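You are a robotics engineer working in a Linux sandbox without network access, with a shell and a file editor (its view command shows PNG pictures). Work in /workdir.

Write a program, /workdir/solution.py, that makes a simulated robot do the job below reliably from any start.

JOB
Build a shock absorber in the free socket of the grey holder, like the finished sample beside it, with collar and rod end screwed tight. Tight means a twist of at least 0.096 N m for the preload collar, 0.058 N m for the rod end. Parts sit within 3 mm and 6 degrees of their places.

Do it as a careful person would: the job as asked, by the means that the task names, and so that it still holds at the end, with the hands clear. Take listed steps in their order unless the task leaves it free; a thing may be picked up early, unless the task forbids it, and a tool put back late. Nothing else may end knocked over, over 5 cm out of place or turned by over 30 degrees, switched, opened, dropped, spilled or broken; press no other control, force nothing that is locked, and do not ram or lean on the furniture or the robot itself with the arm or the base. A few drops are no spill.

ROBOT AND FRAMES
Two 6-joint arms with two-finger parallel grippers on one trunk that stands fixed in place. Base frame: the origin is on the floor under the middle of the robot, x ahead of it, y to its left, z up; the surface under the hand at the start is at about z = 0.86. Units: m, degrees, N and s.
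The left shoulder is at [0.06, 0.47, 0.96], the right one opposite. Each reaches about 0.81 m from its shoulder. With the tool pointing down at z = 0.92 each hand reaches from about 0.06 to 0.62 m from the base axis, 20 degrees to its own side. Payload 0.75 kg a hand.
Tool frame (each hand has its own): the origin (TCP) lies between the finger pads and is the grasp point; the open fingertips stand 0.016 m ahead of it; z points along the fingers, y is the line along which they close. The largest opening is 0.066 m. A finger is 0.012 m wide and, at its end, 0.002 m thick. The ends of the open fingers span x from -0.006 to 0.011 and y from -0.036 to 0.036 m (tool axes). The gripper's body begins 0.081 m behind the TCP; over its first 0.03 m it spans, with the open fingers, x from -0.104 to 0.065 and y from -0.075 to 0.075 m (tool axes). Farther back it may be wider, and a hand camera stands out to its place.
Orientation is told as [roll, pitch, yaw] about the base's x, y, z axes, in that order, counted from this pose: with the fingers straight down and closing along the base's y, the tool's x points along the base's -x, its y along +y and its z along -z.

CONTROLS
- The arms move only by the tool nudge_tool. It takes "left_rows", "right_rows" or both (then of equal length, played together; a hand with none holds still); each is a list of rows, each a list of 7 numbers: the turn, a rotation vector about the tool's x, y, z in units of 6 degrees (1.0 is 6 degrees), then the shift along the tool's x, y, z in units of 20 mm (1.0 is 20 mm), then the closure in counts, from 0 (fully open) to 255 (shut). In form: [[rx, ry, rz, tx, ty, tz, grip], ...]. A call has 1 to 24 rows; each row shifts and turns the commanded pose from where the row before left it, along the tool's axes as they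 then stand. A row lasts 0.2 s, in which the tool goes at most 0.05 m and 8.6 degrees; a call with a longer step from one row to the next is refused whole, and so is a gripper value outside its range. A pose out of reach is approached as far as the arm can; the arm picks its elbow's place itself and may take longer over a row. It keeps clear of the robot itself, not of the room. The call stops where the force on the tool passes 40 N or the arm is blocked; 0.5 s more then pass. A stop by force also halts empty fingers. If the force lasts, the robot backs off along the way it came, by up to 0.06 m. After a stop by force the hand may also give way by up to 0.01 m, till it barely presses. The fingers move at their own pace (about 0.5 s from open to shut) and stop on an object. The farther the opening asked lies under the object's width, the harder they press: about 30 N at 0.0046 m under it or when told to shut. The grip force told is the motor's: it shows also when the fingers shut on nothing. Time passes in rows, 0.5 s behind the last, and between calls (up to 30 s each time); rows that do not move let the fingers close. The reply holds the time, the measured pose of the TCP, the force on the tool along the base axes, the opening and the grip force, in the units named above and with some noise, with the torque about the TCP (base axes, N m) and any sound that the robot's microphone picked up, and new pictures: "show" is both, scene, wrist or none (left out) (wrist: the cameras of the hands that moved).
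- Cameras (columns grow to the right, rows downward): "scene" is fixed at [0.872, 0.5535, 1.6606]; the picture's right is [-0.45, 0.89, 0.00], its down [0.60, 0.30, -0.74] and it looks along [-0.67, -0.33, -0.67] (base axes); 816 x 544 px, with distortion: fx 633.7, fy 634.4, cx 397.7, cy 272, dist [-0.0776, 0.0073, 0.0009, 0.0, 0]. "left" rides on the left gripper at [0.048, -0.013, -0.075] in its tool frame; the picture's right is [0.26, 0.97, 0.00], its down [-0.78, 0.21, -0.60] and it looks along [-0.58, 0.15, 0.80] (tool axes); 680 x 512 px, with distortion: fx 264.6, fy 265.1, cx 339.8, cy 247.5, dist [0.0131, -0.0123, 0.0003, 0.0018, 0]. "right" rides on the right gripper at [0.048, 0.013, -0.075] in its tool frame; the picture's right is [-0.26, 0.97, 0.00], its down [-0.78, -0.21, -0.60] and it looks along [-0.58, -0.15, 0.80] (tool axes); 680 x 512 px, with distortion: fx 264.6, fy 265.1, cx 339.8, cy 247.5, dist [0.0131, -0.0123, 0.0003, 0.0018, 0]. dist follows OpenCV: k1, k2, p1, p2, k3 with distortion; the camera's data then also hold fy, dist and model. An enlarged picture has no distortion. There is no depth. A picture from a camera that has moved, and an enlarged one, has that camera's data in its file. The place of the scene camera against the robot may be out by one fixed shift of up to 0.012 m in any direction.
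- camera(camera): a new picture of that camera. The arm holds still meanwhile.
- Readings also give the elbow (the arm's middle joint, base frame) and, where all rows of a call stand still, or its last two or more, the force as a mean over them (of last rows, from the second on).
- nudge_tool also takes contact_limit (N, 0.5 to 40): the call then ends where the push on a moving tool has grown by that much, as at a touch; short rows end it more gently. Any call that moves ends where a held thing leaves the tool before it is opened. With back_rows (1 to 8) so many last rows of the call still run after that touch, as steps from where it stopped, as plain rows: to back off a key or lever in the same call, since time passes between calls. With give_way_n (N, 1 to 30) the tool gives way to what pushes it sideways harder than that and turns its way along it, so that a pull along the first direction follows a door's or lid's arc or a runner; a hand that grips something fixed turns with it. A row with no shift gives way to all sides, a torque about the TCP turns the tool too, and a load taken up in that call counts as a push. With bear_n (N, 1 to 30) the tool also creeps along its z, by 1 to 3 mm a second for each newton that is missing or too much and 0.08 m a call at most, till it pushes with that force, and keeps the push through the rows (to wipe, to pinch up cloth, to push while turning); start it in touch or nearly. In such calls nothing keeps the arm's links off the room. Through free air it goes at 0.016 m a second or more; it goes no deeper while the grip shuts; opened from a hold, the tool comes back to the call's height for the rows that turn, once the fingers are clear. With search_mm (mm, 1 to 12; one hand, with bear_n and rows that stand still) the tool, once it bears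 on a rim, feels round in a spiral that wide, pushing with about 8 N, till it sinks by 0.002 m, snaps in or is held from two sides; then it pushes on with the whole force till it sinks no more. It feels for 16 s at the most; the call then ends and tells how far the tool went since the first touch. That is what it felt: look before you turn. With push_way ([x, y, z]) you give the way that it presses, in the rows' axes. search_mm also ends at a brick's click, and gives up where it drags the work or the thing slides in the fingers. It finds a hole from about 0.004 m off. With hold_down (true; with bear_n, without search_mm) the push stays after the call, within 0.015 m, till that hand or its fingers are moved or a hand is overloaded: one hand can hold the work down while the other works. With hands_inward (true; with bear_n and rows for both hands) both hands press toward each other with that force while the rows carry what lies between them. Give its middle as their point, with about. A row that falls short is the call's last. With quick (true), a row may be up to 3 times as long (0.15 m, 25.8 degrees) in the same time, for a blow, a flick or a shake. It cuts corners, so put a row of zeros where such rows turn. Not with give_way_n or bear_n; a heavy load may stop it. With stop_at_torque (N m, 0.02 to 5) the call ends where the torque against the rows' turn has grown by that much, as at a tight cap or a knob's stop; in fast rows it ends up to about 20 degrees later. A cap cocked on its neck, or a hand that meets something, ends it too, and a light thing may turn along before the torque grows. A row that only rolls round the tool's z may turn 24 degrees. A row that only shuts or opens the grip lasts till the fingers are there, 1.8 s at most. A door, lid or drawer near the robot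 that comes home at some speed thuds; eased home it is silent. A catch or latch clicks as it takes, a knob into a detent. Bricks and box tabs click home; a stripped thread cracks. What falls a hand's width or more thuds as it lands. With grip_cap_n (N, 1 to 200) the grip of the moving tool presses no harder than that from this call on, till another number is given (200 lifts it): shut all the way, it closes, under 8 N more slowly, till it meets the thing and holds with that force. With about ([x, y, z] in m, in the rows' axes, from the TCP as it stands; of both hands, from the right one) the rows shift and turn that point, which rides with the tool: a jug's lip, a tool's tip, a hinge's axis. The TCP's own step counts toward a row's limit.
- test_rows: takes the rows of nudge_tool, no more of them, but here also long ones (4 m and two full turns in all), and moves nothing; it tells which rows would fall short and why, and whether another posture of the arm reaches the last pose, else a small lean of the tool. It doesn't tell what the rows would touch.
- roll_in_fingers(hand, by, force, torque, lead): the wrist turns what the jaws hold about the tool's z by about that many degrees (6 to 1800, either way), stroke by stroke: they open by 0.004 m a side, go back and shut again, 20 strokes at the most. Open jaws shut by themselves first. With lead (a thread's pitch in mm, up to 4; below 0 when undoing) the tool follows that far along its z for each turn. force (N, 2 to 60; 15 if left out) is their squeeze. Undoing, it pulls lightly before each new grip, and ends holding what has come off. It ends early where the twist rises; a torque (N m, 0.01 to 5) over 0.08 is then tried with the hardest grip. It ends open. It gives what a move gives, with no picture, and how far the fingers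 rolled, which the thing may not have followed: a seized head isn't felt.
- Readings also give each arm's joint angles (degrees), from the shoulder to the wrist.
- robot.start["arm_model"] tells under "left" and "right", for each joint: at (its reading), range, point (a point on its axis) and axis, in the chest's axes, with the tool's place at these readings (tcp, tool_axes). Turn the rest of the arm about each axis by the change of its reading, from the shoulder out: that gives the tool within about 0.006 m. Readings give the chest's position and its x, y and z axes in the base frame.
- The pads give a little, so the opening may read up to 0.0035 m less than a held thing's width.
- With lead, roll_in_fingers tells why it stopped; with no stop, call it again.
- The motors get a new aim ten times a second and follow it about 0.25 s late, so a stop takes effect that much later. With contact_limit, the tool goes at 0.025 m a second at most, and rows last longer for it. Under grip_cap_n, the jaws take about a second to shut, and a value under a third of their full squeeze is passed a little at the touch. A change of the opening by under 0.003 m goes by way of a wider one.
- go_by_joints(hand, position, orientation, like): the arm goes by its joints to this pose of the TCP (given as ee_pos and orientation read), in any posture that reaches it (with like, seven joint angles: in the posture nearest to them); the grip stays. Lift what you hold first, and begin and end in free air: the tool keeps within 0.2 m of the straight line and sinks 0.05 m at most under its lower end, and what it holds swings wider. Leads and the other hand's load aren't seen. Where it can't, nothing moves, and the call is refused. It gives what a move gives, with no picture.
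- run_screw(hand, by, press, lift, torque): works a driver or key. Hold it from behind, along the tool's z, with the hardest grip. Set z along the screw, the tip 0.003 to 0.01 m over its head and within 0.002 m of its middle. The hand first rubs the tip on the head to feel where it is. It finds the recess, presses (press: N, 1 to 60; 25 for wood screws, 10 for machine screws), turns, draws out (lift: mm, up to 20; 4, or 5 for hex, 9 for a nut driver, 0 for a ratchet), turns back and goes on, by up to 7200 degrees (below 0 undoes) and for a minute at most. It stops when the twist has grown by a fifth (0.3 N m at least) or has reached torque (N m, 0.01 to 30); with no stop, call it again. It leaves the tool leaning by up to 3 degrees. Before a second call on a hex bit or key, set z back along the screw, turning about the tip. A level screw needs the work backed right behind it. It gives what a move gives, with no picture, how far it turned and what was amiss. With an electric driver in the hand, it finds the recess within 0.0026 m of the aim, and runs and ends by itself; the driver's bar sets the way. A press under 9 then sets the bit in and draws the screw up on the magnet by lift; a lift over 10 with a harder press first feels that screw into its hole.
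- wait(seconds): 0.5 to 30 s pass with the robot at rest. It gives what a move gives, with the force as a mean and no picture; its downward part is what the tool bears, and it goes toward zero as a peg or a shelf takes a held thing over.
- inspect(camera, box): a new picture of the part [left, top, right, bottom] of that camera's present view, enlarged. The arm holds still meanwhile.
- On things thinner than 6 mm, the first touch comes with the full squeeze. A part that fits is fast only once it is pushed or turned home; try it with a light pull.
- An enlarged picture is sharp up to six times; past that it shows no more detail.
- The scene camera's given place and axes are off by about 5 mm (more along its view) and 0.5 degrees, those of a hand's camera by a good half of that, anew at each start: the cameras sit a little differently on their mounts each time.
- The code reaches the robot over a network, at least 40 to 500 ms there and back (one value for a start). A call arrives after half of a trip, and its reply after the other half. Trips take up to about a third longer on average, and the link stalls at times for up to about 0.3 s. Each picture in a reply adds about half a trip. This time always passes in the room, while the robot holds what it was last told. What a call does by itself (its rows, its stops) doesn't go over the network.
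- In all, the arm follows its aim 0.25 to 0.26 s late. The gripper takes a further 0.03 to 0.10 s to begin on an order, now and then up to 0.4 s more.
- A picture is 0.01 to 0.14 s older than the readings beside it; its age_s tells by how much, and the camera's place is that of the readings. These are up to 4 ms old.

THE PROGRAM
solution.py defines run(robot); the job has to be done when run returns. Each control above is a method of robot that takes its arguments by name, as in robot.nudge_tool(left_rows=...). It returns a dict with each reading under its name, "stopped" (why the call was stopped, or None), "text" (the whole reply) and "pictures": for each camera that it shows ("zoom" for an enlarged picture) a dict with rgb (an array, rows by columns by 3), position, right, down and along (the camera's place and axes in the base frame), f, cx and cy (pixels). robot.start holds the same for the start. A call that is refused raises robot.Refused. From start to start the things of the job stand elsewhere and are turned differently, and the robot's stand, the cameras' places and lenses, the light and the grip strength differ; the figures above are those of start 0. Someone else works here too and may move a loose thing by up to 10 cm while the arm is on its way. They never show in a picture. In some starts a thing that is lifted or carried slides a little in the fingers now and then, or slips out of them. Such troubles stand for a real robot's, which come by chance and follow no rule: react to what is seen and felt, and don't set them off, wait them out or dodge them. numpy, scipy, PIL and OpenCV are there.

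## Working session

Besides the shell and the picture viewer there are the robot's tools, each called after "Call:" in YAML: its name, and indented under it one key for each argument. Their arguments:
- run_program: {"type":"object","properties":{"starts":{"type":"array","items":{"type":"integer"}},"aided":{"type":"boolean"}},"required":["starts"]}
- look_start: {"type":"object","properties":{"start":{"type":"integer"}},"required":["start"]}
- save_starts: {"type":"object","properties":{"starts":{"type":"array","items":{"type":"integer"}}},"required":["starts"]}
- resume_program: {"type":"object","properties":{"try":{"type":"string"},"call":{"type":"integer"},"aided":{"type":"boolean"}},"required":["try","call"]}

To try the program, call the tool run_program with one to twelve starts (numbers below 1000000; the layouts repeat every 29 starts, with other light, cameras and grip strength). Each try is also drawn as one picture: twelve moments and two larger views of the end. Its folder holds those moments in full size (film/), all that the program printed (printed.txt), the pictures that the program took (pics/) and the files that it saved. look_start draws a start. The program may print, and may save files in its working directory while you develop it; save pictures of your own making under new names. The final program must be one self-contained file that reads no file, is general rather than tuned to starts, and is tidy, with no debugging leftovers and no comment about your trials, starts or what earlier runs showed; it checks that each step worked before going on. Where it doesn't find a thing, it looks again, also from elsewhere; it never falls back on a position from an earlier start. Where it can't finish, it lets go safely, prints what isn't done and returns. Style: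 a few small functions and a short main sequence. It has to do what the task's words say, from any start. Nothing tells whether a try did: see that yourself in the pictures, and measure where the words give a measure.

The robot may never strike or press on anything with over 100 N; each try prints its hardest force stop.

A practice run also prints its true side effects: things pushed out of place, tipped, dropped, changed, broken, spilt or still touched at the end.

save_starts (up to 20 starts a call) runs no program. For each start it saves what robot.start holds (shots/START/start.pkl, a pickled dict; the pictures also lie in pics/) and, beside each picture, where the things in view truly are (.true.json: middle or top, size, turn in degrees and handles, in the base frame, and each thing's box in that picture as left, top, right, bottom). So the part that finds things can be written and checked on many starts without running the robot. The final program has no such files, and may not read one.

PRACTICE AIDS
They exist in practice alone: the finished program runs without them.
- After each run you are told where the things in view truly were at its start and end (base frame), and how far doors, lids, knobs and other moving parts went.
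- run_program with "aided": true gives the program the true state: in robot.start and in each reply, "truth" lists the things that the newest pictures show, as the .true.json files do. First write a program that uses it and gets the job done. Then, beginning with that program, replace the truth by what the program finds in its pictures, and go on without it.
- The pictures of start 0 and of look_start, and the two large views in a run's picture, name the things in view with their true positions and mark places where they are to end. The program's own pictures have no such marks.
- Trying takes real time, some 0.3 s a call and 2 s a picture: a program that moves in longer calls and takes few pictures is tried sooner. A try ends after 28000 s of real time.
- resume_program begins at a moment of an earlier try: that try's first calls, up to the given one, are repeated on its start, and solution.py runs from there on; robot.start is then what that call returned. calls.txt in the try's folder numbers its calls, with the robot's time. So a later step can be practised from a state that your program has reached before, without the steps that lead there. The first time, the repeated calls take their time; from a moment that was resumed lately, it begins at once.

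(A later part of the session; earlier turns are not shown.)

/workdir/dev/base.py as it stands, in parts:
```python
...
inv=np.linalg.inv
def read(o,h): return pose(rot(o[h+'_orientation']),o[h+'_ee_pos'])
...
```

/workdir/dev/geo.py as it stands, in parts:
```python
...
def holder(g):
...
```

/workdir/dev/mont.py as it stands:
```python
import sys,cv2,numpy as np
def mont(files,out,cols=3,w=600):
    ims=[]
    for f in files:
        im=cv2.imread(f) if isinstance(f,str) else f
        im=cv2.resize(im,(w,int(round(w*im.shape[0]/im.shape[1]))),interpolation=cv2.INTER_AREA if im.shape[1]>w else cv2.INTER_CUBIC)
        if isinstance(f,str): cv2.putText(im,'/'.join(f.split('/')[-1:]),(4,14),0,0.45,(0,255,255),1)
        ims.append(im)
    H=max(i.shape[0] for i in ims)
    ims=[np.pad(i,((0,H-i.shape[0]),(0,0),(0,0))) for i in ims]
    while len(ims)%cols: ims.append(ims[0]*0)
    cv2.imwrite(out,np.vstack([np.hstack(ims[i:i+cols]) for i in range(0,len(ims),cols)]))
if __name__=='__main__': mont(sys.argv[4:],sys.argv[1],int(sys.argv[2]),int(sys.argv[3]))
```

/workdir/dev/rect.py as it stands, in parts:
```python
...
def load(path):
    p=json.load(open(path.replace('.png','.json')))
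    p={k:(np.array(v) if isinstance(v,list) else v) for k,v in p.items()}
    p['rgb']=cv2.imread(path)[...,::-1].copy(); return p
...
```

```bash
cd /workdir; python3 dev/mont.py view/m.png 3 620 runs/007_start1/pics/{004,006,011,013,016,018,025,028,030}_zoom.png; python3 dev/mont.py view/m2.png 3 620 runs/006_start1/pics/{010,011,012,013,015,020,021,022}_zoom.png runs/006_start1/pics/019_right.png
```

```text
(no output)
```

View /workdir/view/m.png

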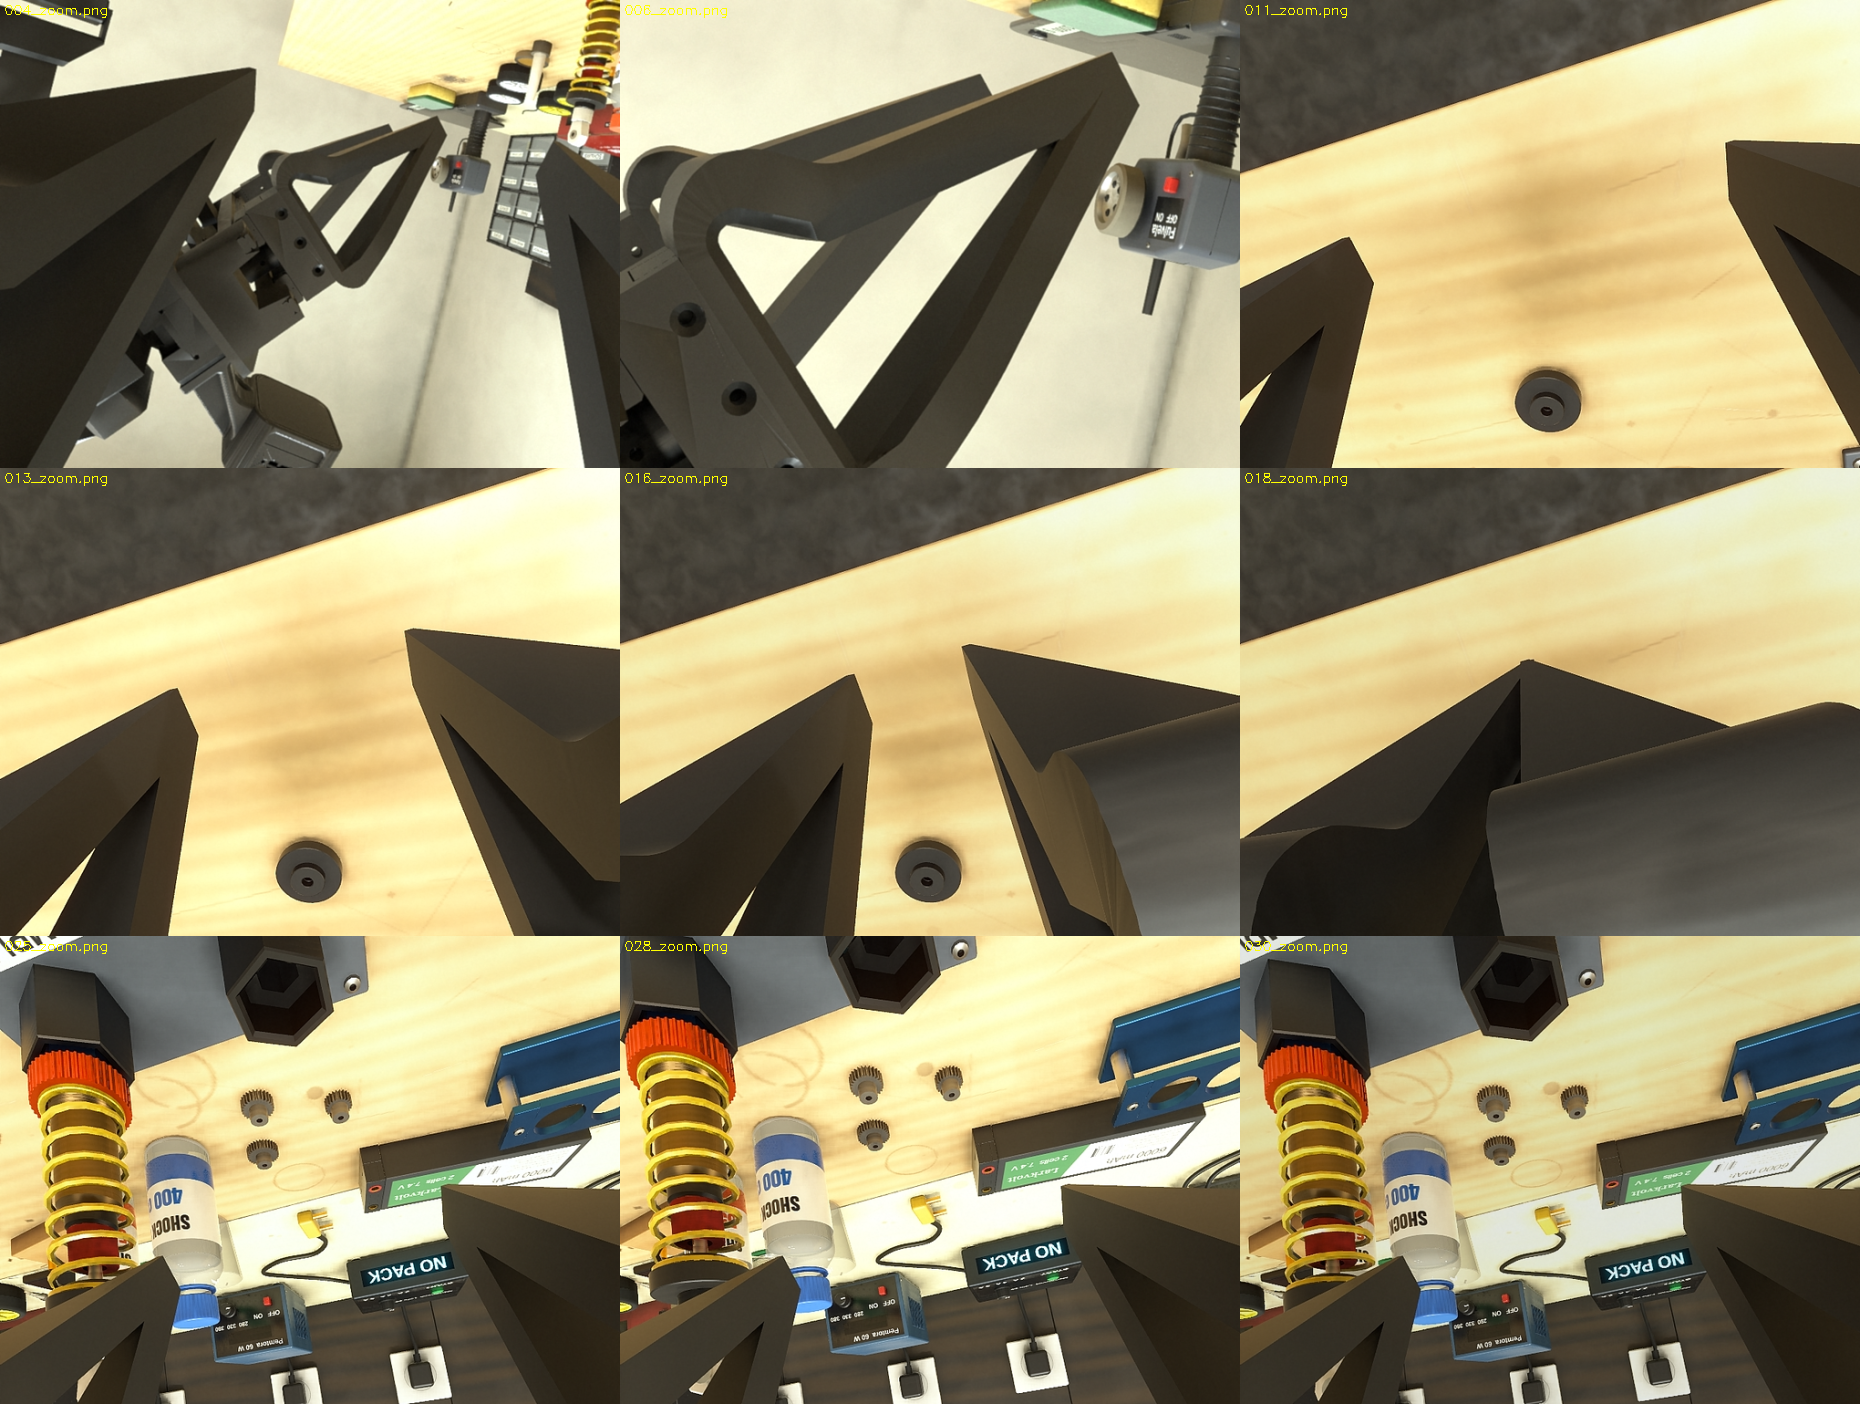

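View /workdir/view/m2.png

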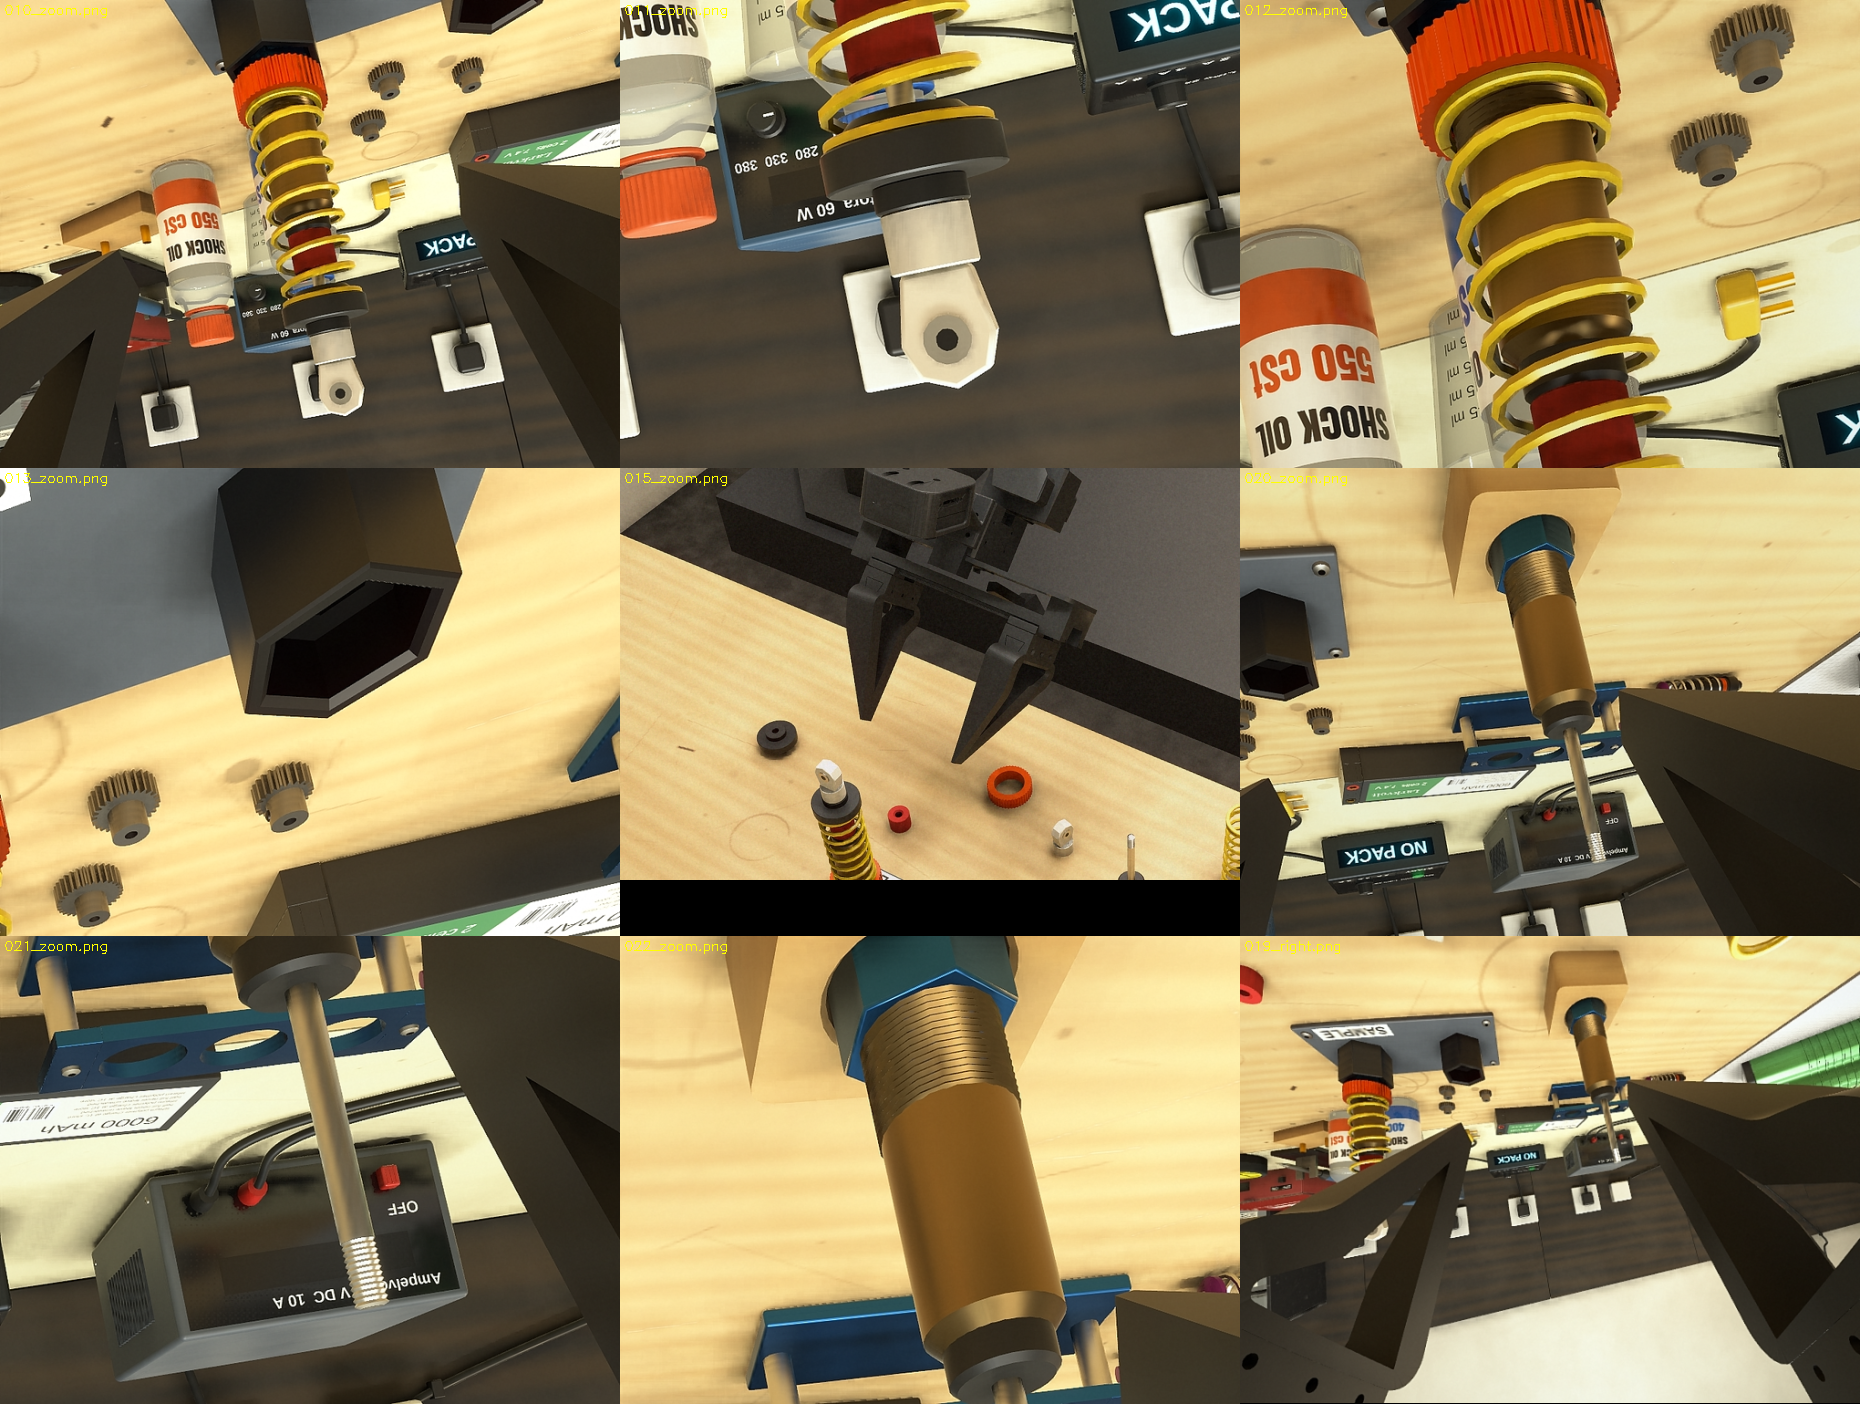

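```bash
cd /workdir; python3 -c "
import pickle,json,numpy as np
np.set_printoptions(suppress=True,linewidth=200,precision=4)
T=json.load(open('shots/3/pics/000_scene.true.json'))
T=T if isinstance(T,list) else T.get('things',T)
for t in T[:9]: print(t)
s=pickle.load(open('shots/3/start.pkl','rb'))
print(s['arm_model']['right']); print(s['arm_model']['left'])
print({k:v for k,v in s['pictures']['right'].items() if k!='rgb'})
S,st,log=pickle.load(open('runs/008_start3/log.pkl','rb'))
print({k:v for k,v in log[0][3].items() if k!='rgb'}); print(log[0][2])
"; cat dev/t8.py | head -60
```

```text
{'name': 'shock body', 'centre': [0.375, 0.058, 0.925], 'size': [0.022, 0.025, 0.119], 'yaw': -90.0, 'tilt': 0, 'foot_top_z': [0.865, 0.984], 'box': [520, 321, 547, 381]}
{'name': 'bump stop', 'centre': [0.282, 0.091, 0.866], 'size': [0.014, 0.014, 0.012], 'yaw': 32.0, 'tilt': 0, 'foot_top_z': [0.86, 0.872], 'box': [508, 309, 520, 322]}
{'name': 'shock spring', 'centre': [0.341, -0.283, 0.892], 'size': [0.025, 0.025, 0.065], 'yaw': 33.0, 'tilt': 0, 'foot_top_z': [0.86, 0.925], 'box': [233, 422, 266, 469]}
{'name': 'spring cup', 'centre': [0.313, -0.042, 0.867], 'size': [0.027, 0.027, 0.014], 'yaw': -136.0, 'tilt': 0, 'foot_top_z': [0.86, 0.874], 'box': [424, 356, 446, 377]}
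{'name': 'preload collar', 'centre': [0.334, -0.148, 0.865], 'size': [0.03, 0.03, 0.009], 'yaw': 13.0, 'tilt': 0, 'foot_top_z': [0.86, 0.869], 'box': [349, 398, 374, 425]}
{'name': 'rod end', 'centre': [0.343, -0.199, 0.873], 'size': [0.014, 0.013, 0.026], 'yaw': -94.0, 'tilt': 0, 'foot_top_z': [0.86, 0.886], 'box': [317, 422, 330, 440]}
{'name': 'finished shock absorber', 'centre': [0.425, -0.102, 0.936], 'size': [0.03, 0.03, 0.138], 'yaw': -90.0, 'tilt': 0, 'foot_top_z': [0.867, 1.005], 'box': [417, 398, 448, 464]}
{'name': 'oil bottle cap', 'centre': [0.535, -0.182, 0.954], 'size': [0.025, 0.025, 0.014], 'yaw': -112.0, 'tilt': 0, 'foot_top_z': [0.947, 0.961], 'box': [392, 541, 419, 562]}
{'name': 'oil bottle cap', 'centre': [0.518, -0.118, 0.954], 'size': [0.025, 0.025, 0.014], 'yaw': -65.0, 'tilt': 0, 'foot_top_z': [0.947, 0.961], 'box': [446, 498, 474, 529]}
{'at': [39.13, 1.15, 0.0, 84.88, 0.0, 94.79, 38.95], 'range': [[-175.0, 175.0], [-104.0, 70.0], [0.0, 0.0], [2.0, 178.0], [-175.0, 175.0], [-105.0, 126.0], [-175.0, 175.0]], 'point': [[0.06, -0.47, -0.048], [0.06, -0.47, 0.0], [0.06, -0.47, 0.0], [0.1109, -0.4286, 0.2987], [0.2656, -0.3027, 0.3126], [0.343, -0.2398, 0.3195], [0.3418, -0.2407, 0.2148]], 'axis': [[0.0, 0.0, 1.0], [-0.6311, 0.7757, 0.0], [0.0, 0.0, 0.0], [-0.6311, 0.7757, 0.0], [0.7739, 0.6296, 0.0692], [-0.6311, 0.7757, 0.0001], [-0.0111, -0.009, -0.9999]], 'slides': [False, False, False, False, False, False, False], 'tcp': [0.3409, -0.2415, 0.1198], 'tool_axes': [[-0.9999, -0.0023, 0.0104], [-0.0024, 1.0, -0.0089], [-0.0103, -0.009, -0.9999]]}
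{'at': [63.02, 36.55, 0.0, 31.61, 0.03, 112.9, 62.7], 'range': [[-175.0, 175.0], [-104.0, 70.0], [0.0, 0.0], [2.0, 178.0], [-175.0, 175.0], [-105.0, 126.0], [-175.0, 175.0]], 'point': [[0.06, 0.47, -0.0481], [0.06, 0.47, 0.0], [0.06, 0.47, 0.0], [0.1628, 0.2682, 0.2055], [0.247, 0.1027, 0.2799], [0.2891, 0.02, 0.3171], [0.2882, 0.0217, 0.2124]], 'axis': [[0.0, 0.0, -1.0], [0.8911, 0.4537, 0.0], [0.0, 0.0, 0.0], [0.8911, 0.4537, 0.0], [-0.4212, 0.8272, -0.372], [0.8912, 0.4536, -0.0005], [0.0088, -0.0164, 0.9998]], 'slides': [False, False, False, False, False, False, False], 'tcp': [0.2874, 0.0233, 0.1174], 'tool_axes': [[-1.0, 0.0049, 0.0081], [0.005, 0.9999, 0.0163], [-0.008, 0.0164, -0.9998]]}
{'position': array([ 0.2931, -0.229 ,  1.155 ]), 'right': array([ 0.2548,  0.9669, -0.0104]), 'down': array([ 0.7816, -0.1996,  0.5909]), 'along': array([ 0.5694, -0.1587, -0.8066]), 'f': 264.6, 'cx': 339.8, 'cy': 247.5, 'fy': 265.1, 'dist': array([ 0.0131, -0.0123,  0.0003,  0.0018,  0.    ]), 'model': 'radial', 'age_s': 0.093}
{'position': array([0.1526, 0.0363, 1.0443]), 'right': array([0.471 , 0.862 , 0.1874]), 'down': array([ 0.186 , -0.3047,  0.9341]), 'along': array([ 0.8623, -0.4051, -0.3038]), 'f': 424.4, 'cx': 341.9, 'cy': 402.5, 'age_s': 0.094}
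{'stopped': None, 'text': 't: 6.9\nleft_ee_pos: [0.251, 0.4192, 1.1475]\nleft_orientation: [0.2, 0.7, 0.1]\nleft_ft_force: [3.1, -1.4, 2.9]\nleft_moment: [-0.03, 0.1, 0.05]\nleft_opening: 0.0659\nleft_grip_force: 0.0\nleft_joint angles: [14.9, -27.3, 0.0, 99.2, 0.0, 108.9, 14.9]\nleft_elbow: [-0.0221, 0.492, 1.2542]\nright_ee_pos: [0.2294, 0.0024, 1.0132]\nright_orientation: [2.5, -36.6, -18.1]\nright_ft_force: [1.1, 6.5, 2.3]\nright_moment: [-0.13, -0.02, -0.09]\nright_opening: 0.0659\nright_grip_force: 0.1\nright_joint angles: [83.9, 30.6, 0.0, 62.1, -36.3, 92.4, 101.2]\nright_elbow: [0.082, -0.2671, 1.1881]\nchest position: [-0.0001, 0.0, 0.9599]\nchest axes: [[1.0, 0.0, 0.0], [0.0, 1.0, 0.0], [0.0, 0.0, 1.0]]', 't': 6.9, 'left_ee_pos': [0.251, 0.4192, 1.1475], 'left_orientation': [0.2, 0.7, 0.1], 'left_ft_force': [3.1, -1.4, 2.9], 'left_moment': [-0.03, 0.1, 0.05], 'left_opening': 0.0659, 'left_grip_force': 0.0, 'left_joint angles': [14.9, -27.3, 0.0, 99.2, 0.0, 108.9, 14.9], 'left_elbow': [-0.0221, 0.492, 1.2542], 'right_ee_pos': [0.2294, 0.0024, 1.0132], 'right_orientation': [2.5, -36.6, -18.1], 'right_ft_force': [1.1, 6.5, 2.3], 'right_moment': [-0.13, -0.02, -0.09], 'right_opening': 0.0659, 'right_grip_force': 0.1, 'right_joint angles': [83.9, 30.6, 0.0, 62.1, -36.3, 92.4, 101.2], 'right_elbow': [0.082, -0.2671, 1.1881], 'chest position': [-0.0001, 0.0, 0.9599], 'chest axes': [[1.0, 0.0, 0.0], [0.0, 1.0, 0.0], [0.0, 0.0, 1.0]], 'truth': [{'name': 'shock body', 'centre': [0.375, 0.058, 0.925], 'size': [0.022, 0.025, 0.119], 'yaw': -90.0, 'tilt': 0, 'foot_top_z': [0.865, 0.984]}, {'name': 'bump stop', 'centre': [0.282, 0.091, 0.866], 'size': [0.014, 0.014, 0.012], 'yaw': 32.0, 'tilt': 0, 'foot_top_z': [0.86, 0.872]}, {'name': 'shock spring', 'centre': [0.341, -0.283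, 0.892], 'size': [0.025, 0.025, 0.065], 'yaw': 33.0, 'tilt': 0, 'foot_top_z': [0.86, 0.925]}, {'name': 'spring cup', 'centre': [0.313, -0.042, 0.867], 'size': [0.027, 0.027, 0.014], 'yaw': -136.0, 'tilt': 0, 'foot_top_z': [0.86, 0.874]}, {'name': 'preload collar', 'centre': [0.334, -0.148, 0.865], 'size': [0.03, 0.03, 0.009], 'yaw': 13.0, 'tilt': 0, 'foot_top_z': [0.86, 0.869]}, {'name': 'rod end', 'centre': [0.343, -0.199, 0.873], 'size': [0.014, 0.013, 0.026], 'yaw': -94.0, 'tilt': 0, 'foot_top_z': [0.86, 0.886]}, {'name': 'body clip', 'centre': [0.308, 0.504, 0.964], 'size': [0.028, 0.008, 0.001], 'yaw': -43.0, 'tilt': 0, 'foot_top_z': [0.963, 0.964]}, {'name': 'body clip', 'centre': [0.305, 0.5, 0.947], 'size': [0.028, 0.013, 0.001], 'yaw': -43.0, 'tilt': 0, 'foot_top_z': [0.946, 0.947]}, {'name': 'body clip', 'centre': [0.362, 0.457, 0.958], 'size': [0.028, 0.013, 0.001], 'yaw': -43.0, 'tilt': 0, 'foot_top_z': [0.957, 0.958]}, {'name': 'body clip', 'centre': [0.358, 0.455, 0.946], 'size': [0.029, 0.012, 0.001], 'yaw': -43.0, 'tilt': 0, 'foot_top_z': [0.946, 0.947]}, {'name': 'finished shock absorber', 'centre': [0.425, -0.102, 0.936], 'size': [0.03, 0.03, 0.138], 'yaw': -90.0, 'tilt': 0, 'foot_top_z': [0.867, 1.005]}, {'name': 'left rear wheel', 'centre': [0.295, 0.551, 0.91], 'moves': 'turns', 'axis': [0.67, -0.74, 0.0], 'pivot': [0.304, 0.541, 0.91], 'now': -0.0, 'shut_open': [0.0, 360.0]}, {'name': 'right rear wheel', 'centre': [0.405, 0.45, 0.91], 'moves': 'turns', 'axis': [0.73, -0.68, 0.0], 'pivot': [0.394, 0.459, 0.91], 'now': -0.0, 'shut_open': [0.0, 360.0]}, {'name': 'spur gear', 'centre': [0.411, 0.512, 0.925], 'moves': 'turns', 'axis': [0.73, -0.68, 0.0], 'pivot': [0.409, 0.514, 0.925], 'now': -0.0, 'shut_open': [0.0, 360.0]}, {'name': 'motor spindle', 'centre':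 [0.42, 0.436, 0.91], 'moves': 'turns', 'axis': [0.73, -0.68, 0.0], 'pivot': [0.418, 0.438, 0.91], 'now': 0.1, 'shut_open': [0.0, 360.0]}, {'name': 'pinion gear', 'centre': [0.497, -0.061, 0.865], 'size': [0.016, 0.016, 0.011], 'yaw': -40.0, 'tilt': 0, 'foot_top_z': [0.86, 0.871]}]}
from base import *
import fitlib as F
from scipy.optimize import least_squares
np.set_printoptions(suppress=True,linewidth=220,precision=2)
res=pickle.load(open('dev/cal.pkl','rb'))
def grav(K,q):
    T,J=K.fk(q,True); 
    # torque of unit weights at the hand's middle and the wrist
    c=T[:3,:3]@[-.01,0,-.12]; g1=np.array([(J[3:,i]+np.cross(J[:3,i],c))[2] for i in range(6)])
    return g1
for st,(s,out) in res.items():
  for h in ('right','left'):
    K=Kin(s,h); D=[d for d in out if d[0]==h and d[5]>.4]
    M=np.mean([inv(read(d[2],h))@d[3] for d in D],0); u,_,v=np.linalg.svd(M[:3,:3]); M[:3,:3]=u@v
    Q=[K.ik(d[3]@inv(M),np.radians(d[2][h+'_joint angles'])[K.k]) for d in D]; Gv=[grav(K,q) for q in Q]; qm=np.mean(Q,0)
    for mode in ('off','off+flex','off+gain','off+base','off+flex+gain+base'):
        def f(x):
            r=[]
            for q,g,d in zip(Q,Gv,D):
                qq=q+x[:6]+('flex' in mode)*x[12:18]*(g-np.mean(Gv,0))+('gain' in mode)*x[18:24]*(q-qm)
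                B=pose(p=[.4,0,.9]); B=B@F.twist(x[24:30]*('base' in mode))@inv(B)
                T=B@K.fk(qq)@F.twist(x[6:12])@M; E=d[4]@inv(T); P=np.array([.425,-.05,.92])
                r+=[*(Rot.from_matrix(E[:3,:3]).as_rotvec()*.1*1e3),*((F.apply(E,P)-P)*1e3)]
            return np.r_[r,.3*x/np.r_[[.04]*6,[.01]*3,[.004]*3,[.2]*6,[.03]*6,[.02]*3,[.01]*3]]
        r=least_squares(f,np.zeros(30),loss='soft_l1',f_scale=.5); e=r.fun[:-30].reshape(-1,6)
        print(st,h[0],f'{mode:19}','rms',np.sqrt((e**2).mean(0)),'off',np.degrees(r.x[:6]),'mount',np.degrees(r.x[6:9]),r.x[9:12]*1e3, *(('flex',np.degrees(r.x[12:18])) if mode=='off+flex' else ()))
```

```bash
mkdir -p /workdir/src; cd /workdir; cat > src/a_geo.py <<'EOF'
"""Builds a shock absorber in the free socket of the holder.

Lengths are in mm and angles in degrees. The work frame has its origin on the bench under the free
socket, z up, and the sample on its -y side.
"""
from collections import namedtuple

import cv2
import numpy as np
from numpy.linalg import inv, norm
from scipy.optimize import least_squares
from scipy.spatial import ConvexHull
from scipy.spatial.transform import Rotation


class Trouble(Exception):
    """A step did not work."""


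# ---------------------------------------------------------------- poses and shapes

def pose(shift=(0, 0, 0), turn=(0, 0, 0)):
    T = np.eye(4)
    T[:3, :3], T[:3, 3] = cv2.Rodrigues(np.radians(np.asarray(turn, float)))[0], shift
    return T


def twist(T):
    return np.r_[T[:3, 3], Rotation.from_matrix(T[:3, :3]).as_rotvec(degrees=True)]


def screw(x):
    return pose(x[:3], x[3:])


def up(height, yaw=0):
    return pose((0, 0, height), (0, 0, yaw))


def apply(T, points):
    return np.asarray(points) @ T[:3, :3].T + T[:3, 3]


def unit(v):
    return v / (norm(v, axis=-1, keepdims=True) + 1e-12)


# A shape is a list of convex pieces. Each row of `edges` is a point on an edge, the edge's direction
# and the normals of the two faces that meet there; `planes` bound the volume that hides other edges.
Piece = namedtuple("Piece", "edges planes")


def stroke(a, b, left=(0, 0, 0), right=(0, 0, 0), spacing=1.5):
    a, b = np.asarray(a, float), np.asarray(b, float)
    count = int(np.clip(round(norm(b - a) / spacing), 1, 24))
    return [[a + (b - a) * (i + 0.5) / count, unit(b - a), left, right] for i in range(count)]


def solid(corners, show="bst"):
    """The convex hull of the corners, showing the edges at its bottom, sides and top as asked."""
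    hull, edges = ConvexHull(corners), []
    low, high = corners[:, 2].min(), corners[:, 2].max()
    for i, j in np.ndindex(hull.neighbors.shape):
        left, right = hull.equations[[i, hull.neighbors[i, j]], :3]
        a, b = corners[np.delete(hull.simplices[i], j)]
        kind = "b" if a[2] == b[2] == low else "t" if a[2] == b[2] == high else "s"
        if i < hull.neighbors[i, j] and left @ right < 0.9999 and kind in show:
            edges += stroke(a, b, left, right)
    return [Piece(np.reshape(edges, (-1, 4, 3)), np.unique(hull.equations.round(5), axis=0))]


def ring(radius, z, sides=40):
    t = np.linspace(0, 2 * np.pi, sides, endpoint=False)
    return np.c_[radius * np.cos(t), radius * np.sin(t), np.full(sides, z)]


def drum(radius, low, high, show="bst", top=None, sides=40):
    return solid(np.r_[ring(radius, low, sides), ring(top or radius, high, sides)], show)


def block(x, y, low, high, show="bst"):
    return solid(np.array([(i, j, k) for i in (-x, x) for j in (-y, y) for k in (low, high)], float), show)


def line(points, closed=False):
    ends = np.roll(points, -1, 0) if closed else points[1:]
    return [Piece(np.array([e for a, b in zip(points, ends) for e in stroke(a, b)]), np.zeros((0, 4)))]


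def moved(shape, T):
    back = inv(T)
    return [Piece(p.edges @ T[:3, :3].T + np.outer([1, 0, 0, 0], T[:3, 3]), p.planes @ back) for p in shape]


def hidden(points, eye, shape):
    """Which of the points a piece of the shape hides from the eye."""
    result = np.zeros(len(points), bool)
    for planes in (p.planes for p in shape if len(p.planes)):
        near, far = points @ planes[:, :3].T + planes[:, 3] + 0.15, planes @ np.r_[eye, 1] + 0.15
        cross = near / (near - far + 1e-12)
        enter = np.where(near > far, cross, 0).max(1, initial=0)
        leave = np.where(near <= far, cross, 1).min(1, initial=1)
        result |= enter < leave
    return result


def outline(shape, eye, screens=()):
    """Points and directions of the shape's creases and silhouettes that the eye sees."""
    points, along, left, right = np.concatenate([p.edges for p in shape]).transpose(1, 0, 2)
    a, b = ((eye - points) * left).sum(1) >= 0, ((eye - points) * right).sum(1) >= 0
    keep = (a != b) | (a & ((left * right).sum(1) < 0.93))
    keep[keep] = ~hidden(points[keep], eye, [*shape, *screens])
    return points[keep], along[keep]
EOF
cat > src/b_see.py <<'EOF'


# ---------------------------------------------------------------- pictures

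def camera_pose(picture):
    axes = Rotation.from_matrix(np.column_stack([picture[k] for k in ("right", "down", "along")]))
    return pose(1000 * np.asarray(picture["position"]), axes.as_rotvec(degrees=True))


class View:
    """An enlarged picture, its camera's pose in the work frame, and what blocks its sight."""

    def __init__(self, picture, camera, screens=()):
        self.rgb = cv2.GaussianBlur(picture["rgb"].astype(np.float32), (0, 0), 0.8)
        self.f, self.centre = picture["f"], np.array([picture["cx"], picture["cy"]])
        self.camera, self.screens = camera, list(screens)

    def pixels(self, points):
        seen = apply(inv(self.camera), points)
        return self.centre + self.f * seen[..., :2] / np.maximum(seen[..., 2:], 1)

    def covers(self, uv, margin=4):
        return ((uv > margin) & (uv < np.array(self.rgb.shape[1::-1]) - 1 - margin)).all(-1)

    def edges(self, shape, T):
        """The shape's edges at pose T: pixels, normals, and how a twist of T moves them along these."""
        eye = inv(T) @ self.camera
        points, along = outline(shape, eye[:3, 3], moved(self.screens, inv(T)))
        uv = self.pixels(apply(T, points))
        normal = unit(self.pixels(apply(T, points + 0.01 * along)) - uv)[:, ::-1] * [1, -1]
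        depth = apply(inv(eye), points)[:, 2:]
        pull = np.c_[self.f * normal, ((self.centre - uv) * normal).sum(1)] / depth @ eye[:3, :3].T
        keep = self.covers(uv)
        return uv[keep], normal[keep], np.c_[pull, np.radians(np.cross(points, pull))][keep]

    def offsets(self, uv, normal, reach):
        """How far along each normal the picture's nearest clear edge lies, and how clear it is."""
        steps = np.arange(-int(2 * reach) - 3, int(2 * reach) + 4) / 2
        probe = uv[:, None] + normal[:, None] * steps[:, None]
        sideways = normal[:, None, ::-1] * [1, -1]
        profile = np.mean([cv2.remap(self.rgb, (probe + k * sideways).astype(np.float32), None, cv2.INTER_CUBIC,
                                     borderMode=cv2.BORDER_REPLICATE) for k in (-3, -1.5, 0, 1.5, 3)], 0)
        slope, steps = norm(profile[:, 2:] - profile[:, :-2], axis=2), steps[2:-2]
        a, b, c = slope[:, :-2], slope[:, 1:-1], slope[:, 2:]
        merit = np.where((b >= a) & (b > c) & (b > 2.5), np.sqrt(b) * np.exp(-(steps / reach) ** 2), 0)
        best = np.arange(len(uv)), merit.argmax(1)
        a, b, c = a[best], b[best], c[best]
        return steps[best[1]] + (a - c) / 4 / np.minimum(a - 2 * b + c, -1e-6), (merit[best] > 0) * np.minimum(b / 12, 1)

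    def edge_maps(self, shrink):
        """For twelve directions, how much each pixel of the shrunk picture looks like an edge across it."""
        small = cv2.resize(16 * np.sqrt(self.rgb), None, fx=1 / shrink, fy=1 / shrink, interpolation=cv2.INTER_AREA)
        gx, gy = (cv2.Sobel(cv2.GaussianBlur(small, (0, 0), 0.7), -1, *d) / 8 for d in ((1, 0), (0, 1)))
        slopes = np.array([norm(gx * np.cos(a) + gy * np.sin(a), axis=2) for a in np.arange(12) * np.pi / 12])
        clear = np.maximum(slopes - 1.5 * np.roll(slopes, 6, 0), 0).astype(np.float32)
        return np.array([cv2.GaussianBlur(m / (m + 4), (0, 0), 1) for m in clear])


Fit = namedtuple("Fit", "pose score doubt")


def scan(view, shape, guesses, radius, shrink=2):
    """The best of the guessed poses, each shifted across the line of sight by up to radius."""
    depth = apply(inv(view.camera), guesses[0][:3, 3])[2]
    reach, best = int(np.clip(radius * view.f / depth / shrink, 1, 150)), (-1, guesses[0])
    maps = np.pad(view.edge_maps(shrink), ((0, 0), (reach, reach), (reach, reach)))
    for T in guesses:
        uv, normal, pull = view.edges(shape, T)
        if len(uv) < 12:
            continue
        ways = np.round(np.arctan2(normal[:, 1], normal[:, 0]) * 12 / np.pi).astype(int) % 12
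        votes = sum(maps[k, v:v + 2 * reach + 1, u:u + 2 * reach + 1]
                    for k, (u, v) in zip(ways, (uv / shrink).astype(int))) / (len(uv) + 10)
        if votes.max() > best[0]:
            shift = shrink * (np.array(np.unravel_index(votes.argmax(), votes.shape))[::-1] - reach)
            best = votes.max(), T @ pose(np.linalg.lstsq(pull[:, :3], normal @ shift, rcond=None)[0])
    return best[1]


def fit(views, shape, expected, spread, start=None, reach=8):
    """Lays the shape's edges onto those in the views; spread tells how far from `expected` it may be."""
    T, stiffness = expected if start is None else start, np.diag(1 / np.asarray(spread, float))
    for reach in np.geomspace(reach, 1.5, 7):
        found = [(view, *view.edges(shape, T)) for view in views]
        found = [(pull, *view.offsets(uv, normal, reach)) for view, uv, normal, pull in found if len(uv)]
        if sum(len(f[0]) for f in found) < 12:
            return Fit(expected, 0, np.diag(spread) ** 2)
        pull, offset, clear = map(np.concatenate, zip(*found))
        step, drift = np.zeros(6), twist(inv(expected) @ T)
        for softness in (1, 0.5, 0.25, 0.25):
            weight = clear / np.hypot(1, (pull @ step - offset) / (softness * reach)) / np.sqrt(reach)
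            system = np.r_[pull * weight[:, None], stiffness]
            step = np.linalg.lstsq(system, np.r_[offset * weight, -stiffness @ drift], rcond=None)[0]
        T = T @ screw(step)
    return Fit(T, np.mean(np.minimum(2 * clear, 1) * (abs(pull @ step - offset) < 0.8)), inv(system.T @ system))
EOF
cat > src/c_things.py <<'EOF'


# ---------------------------------------------------------------- the things of the job

def coil(radius, low, high, pitch):
    t = np.arange(low, high, pitch / 24)
    return np.c_[radius * np.cos(2 * np.pi * t / pitch), radius * np.sin(2 * np.pi * t / pitch), t]


def fingers(opening):
    """Both fingers in the tool frame: their volume, and the edges that show well."""
    shape = []
    for side in (1, -1):
        def at(x, y, back):
            return np.array([x, side * (opening / 2 - 0.1 + y), 15.8 - back])
        front, rear, notch = at(-1.3, 0, 0), at(9.5, 0, 0), at(2.8, 1.45, 18.1)
        shape += line([at(-11.1, 2.4, 30), front, rear, at(14.8, 2.4, 30)])
        shape += line([at(0, 2.4, 30), notch, at(5.5, 2.4, 30)])
        corners = [at(x, y, back) for back, xs, ys in ((0, (-1.3, 9.5), (0.2, 1.5)), (60, (-21, 20), (5, 26)))
                   for x in xs for y in ys]
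        shape += solid(np.array(corners), "")
        shape += solid(np.array([at(x, y, back) for x, back in ((18, 50), (35, 62), (35, 80), (0, 80))
                                 for y in (4, 28)]), "")
    return shape


SAMPLE_AT, BLOCK_AT = pose((0, -72, 0)), pose((-50, 88, -2))
BODY = (drum(12.4, 19, 35.3, "t", sides=6) + drum(9.9, 35.3, 49.8, "st") + drum(9.57, 49.8, 79.1, "st")
        + drum(9.57, 79.1, 81.6, "t", 7.48) + drum(7.48, 81.6, 86.1, "st") + drum(2, 86.1, 118, "s")
        + drum(2, 118, 126, "t"))
COLLAR = drum(15, 0, 9) + line(ring(10.2, 9), True)
STOP = drum(7, 0, 12) + line(ring(2.5, 12), True)
CUP = drum(9.5, 0, 4, "") + drum(13.46, 4, 9.6) + drum(6.8, 9.6, 14.3, "st")
ROD_END = drum(6.53, 0, 8.8) + block(4.2, 6.5, 8.8, 24, "")
SOCKET = drum(17, 5.7, 31.1, sides=6)
HOLDER = (moved(block(30.36, 64.73, 0, 5.7, "t"), pose((0, -36, 0))) + SOCKET + line(ring(14.4, 31.1, 6), True)
          + [p for x in (-25.26, 25.26) for y in (-95.25, 23.25) for p in moved(line(ring(2.3, 5.7, 12), True), pose((x, y, 0)))]
          + moved(SOCKET + drum(15, 35.9, 45) + drum(9.57, 45, 79.1, "s") + drum(9, 45, 110, "")
                  + moved(CUP, up(106)) + moved(ROD_END, up(120.3)), SAMPLE_AT))
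EOF
cat > dev/lib.py <<'EOF'
import glob,pickle,json,sys,time
for f in sorted(glob.glob('/workdir/src/[a-y]_*.py')): exec(compile(open(f).read(),f,'exec'))
np.set_printoptions(suppress=True,linewidth=220,precision=2)
from mont import mont
def draw(view,items,k=1,raw=None):
    im=np.clip(view.rgb if raw is None else raw,0,255).astype(np.uint8)[...,::-1].copy()
    if k!=1: im=cv2.resize(im,None,fx=k,fy=k,interpolation=cv2.INTER_CUBIC)
    for (shape,T),col in zip(items,[(0,255,0),(255,0,255),(255,255,0),(0,0,255)]*3):
        for u in view.edges(shape,T)[0]: cv2.circle(im,tuple(np.round(((u+.5)*k-.5)*16).astype(int)),16,col,-1,cv2.LINE_AA,4)
    return im
def tool_pose(o,h):
    T=pose(1000*np.array(o[h+'_ee_pos'])); T[:3,:3]=Rotation.from_euler('xyz',o[h+'_orientation'],degrees=True).as_matrix()@np.diag([-1.,1,-1]); return T
EOF
cat > dev/u1.py <<'EOF'
from lib import *
ims=[]
for st in (3,9,23):
    S,start,log=pickle.load(open(f'runs/008_start{st}/log.pkl','rb'))
    W=inv(pose(S*1000+[8,-6,0])); out=[]
    shape=HOLDER+moved(BODY,BLOCK_AT)
    for h,C,o,p in log:
        t=time.time()
        v=View(p,W@camera_pose(p),moved(fingers(66),W@tool_pose(o,h)))
        sight=unit(v.camera[:3,3]-[0,0,40])
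        T=scan(v,shape,[pose((0,0,40))@pose(sight*d,sight*a)@pose((0,0,-40)) for a in (-6,-3,0,3,6) for d in (-15,0,15)],50,3)
        f=fit([v],shape,np.eye(4),[30]*3+[5]*3,T,12)
        out.append(f.score); print(st,h,f'{f.score:.2f}',twist(f.pose),np.sqrt(np.diag(f.doubt)),f'{time.time()-t:.1f}')
        if f.score<.5 or len(ims)<3: ims.append(draw(v,[(shape,f.pose)]))
mont(ims[:9],'view/m.png',3,620)
EOF
python3 dev/u1.py | awk 'NR%3==0 || $3<0.55'
```

```text
3 right 0.80 [-17.53   3.46  -5.1    0.62   2.18  -0.75] [0.12 0.06 0.16 0.08 0.09 0.09] 0.2
3 right 0.76 [-7.16  4.3   4.42  1.64  0.83 -1.21] [0.19 0.31 0.2  0.07 0.11 0.08] 0.3
3 right 0.64 [-11.53  -6.39  -7.73   0.     1.69  -2.12] [0.18 0.12 0.13 0.06 0.14 0.15] 0.2
3 right 0.73 [-13.34  -4.17  -9.24   0.11   2.43  -1.67] [0.19 0.06 0.13 0.07 0.19 0.15] 0.2
3 right 0.63 [-10.15  -8.99  -8.87   0.15   1.62  -1.63] [0.2  0.07 0.1  0.1  0.17 0.22] 0.2
3 left 0.70 [-11.98 -10.32  10.93  -0.71  -3.22  -0.67] [0.24 0.08 0.13 0.06 0.16 0.14] 0.2
3 left 0.73 [-9.85 -6.09  9.46 -0.71 -1.98 -0.86] [0.39 0.3  0.29 0.07 0.16 0.11] 0.2
3 left 0.71 [-8.83 -8.58 10.52 -0.84 -3.06 -0.45] [0.27 0.07 0.15 0.1  0.19 0.18] 0.2
3 left 0.81 [-4.16 -5.32  8.27 -1.06 -2.54 -0.57] [0.24 0.08 0.15 0.07 0.11 0.13] 0.2
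3 left 0.79 [-1.96  0.35  4.97  0.09 -1.87 -0.15] [0.36 0.43 0.28 0.06 0.1  0.06] 0.2
9 right 0.74 [ 3.46 -2.02  3.12 -0.7  -1.72 -1.23] [0.41 0.16 0.21 0.11 0.17 0.17] 0.2
9 right 0.74 [-0.14 -3.91 -7.12 -1.98 -0.88 -0.96] [0.1  0.06 0.1  0.06 0.07 0.08] 0.3
9 right 0.75 [ 2.31 -3.22 -3.42 -1.61 -1.07 -1.06] [0.19 0.07 0.16 0.09 0.11 0.13] 0.2
9 right 0.66 [ 5.   -1.14 -2.22 -1.23 -1.57 -0.74] [0.28 0.15 0.24 0.08 0.24 0.19] 0.2
9 right 0.74 [ 0.27 -5.52 -9.99 -2.06 -0.66 -0.51] [0.19 0.11 0.28 0.07 0.14 0.12] 0.2
9 right 0.76 [-11.88   3.19 -17.95  -1.77   0.6    0.43] [0.18 0.24 0.18 0.07 0.11 0.08] 0.2
9 left 0.48 [ 2.9   4.76 -6.17 -1.88  0.36 -4.77] [0.28 0.09 0.14 0.09 0.22 0.21] 0.2
9 left 0.76 [-7.98  2.5   3.21 -0.26  0.41  0.18] [0.12 0.28 0.2  0.05 0.06 0.03] 0.2
9 left 0.69 [-8.47  7.23 -1.81  0.24  1.08  0.59] [0.31 0.1  0.17 0.08 0.15 0.16] 0.2
9 left 0.75 [-8.27  4.82 -1.23  0.02  0.99  0.17] [0.31 0.25 0.17 0.05 0.1  0.07] 0.2
9 left 0.75 [-8.08  4.8  -2.84 -0.15  1.19 -0.4 ] [0.2  0.08 0.12 0.08 0.14 0.19] 0.2
9 left 0.80 [-8.69  2.79  0.76 -0.26  0.86 -0.2 ] [0.12 0.12 0.16 0.04 0.05 0.05] 0.2
23 right 0.79 [-10.11  14.11  -1.8   -3.18  -3.45   6.33] [0.31 0.26 0.41 0.08 0.16 0.16] 0.2
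23 right 0.63 [-13.85   4.86  -9.59  -1.72  -3.75   6.73] [0.21 0.25 0.5  0.09 0.09 0.13] 0.2
23 right 0.75 [ 4.71 26.82 13.37 -1.88 -3.92  5.73] [0.23 0.1  0.19 0.09 0.12 0.14] 0.2
23 right 0.72 [-9.2  22.07  7.84 -3.07 -4.38  6.16] [0.24 0.19 0.21 0.08 0.14 0.15] 0.2
23 right 0.78 [-6.13 20.78  8.13 -4.15 -2.23  5.77] [0.17 0.05 0.09 0.07 0.09 0.13] 0.2
23 left 0.56 [ -5.39  27.8  -11.92   1.25   1.22   3.61] [0.23 0.06 0.12 0.1  0.16 0.22] 0.2
23 left 0.39 [-20.37  29.57  -5.7    2.55   3.41   6.01] [0.29 0.19 0.2  0.08 0.1  0.11] 0.2
23 left 0.65 [ -9.77  27.   -16.81   1.45   2.29   2.11] [0.19 0.08 0.14 0.07 0.1  0.1 ] 0.2
23 left 0.60 [ -7.43  27.02 -12.93   1.11   1.77   2.64] [0.21 0.07 0.13 0.12 0.16 0.23] 0.2
23 left 0.69 [-14.89  22.75 -14.72   1.4    2.71   1.69] [0.14 0.09 0.15 0.05 0.07 0.05] 0.2
23 left 0.72 [-18.86   4.23  -4.67  -0.54   3.26   0.32] [0.09 0.31 0.19 0.05 0.06 0.04] 0.3
```

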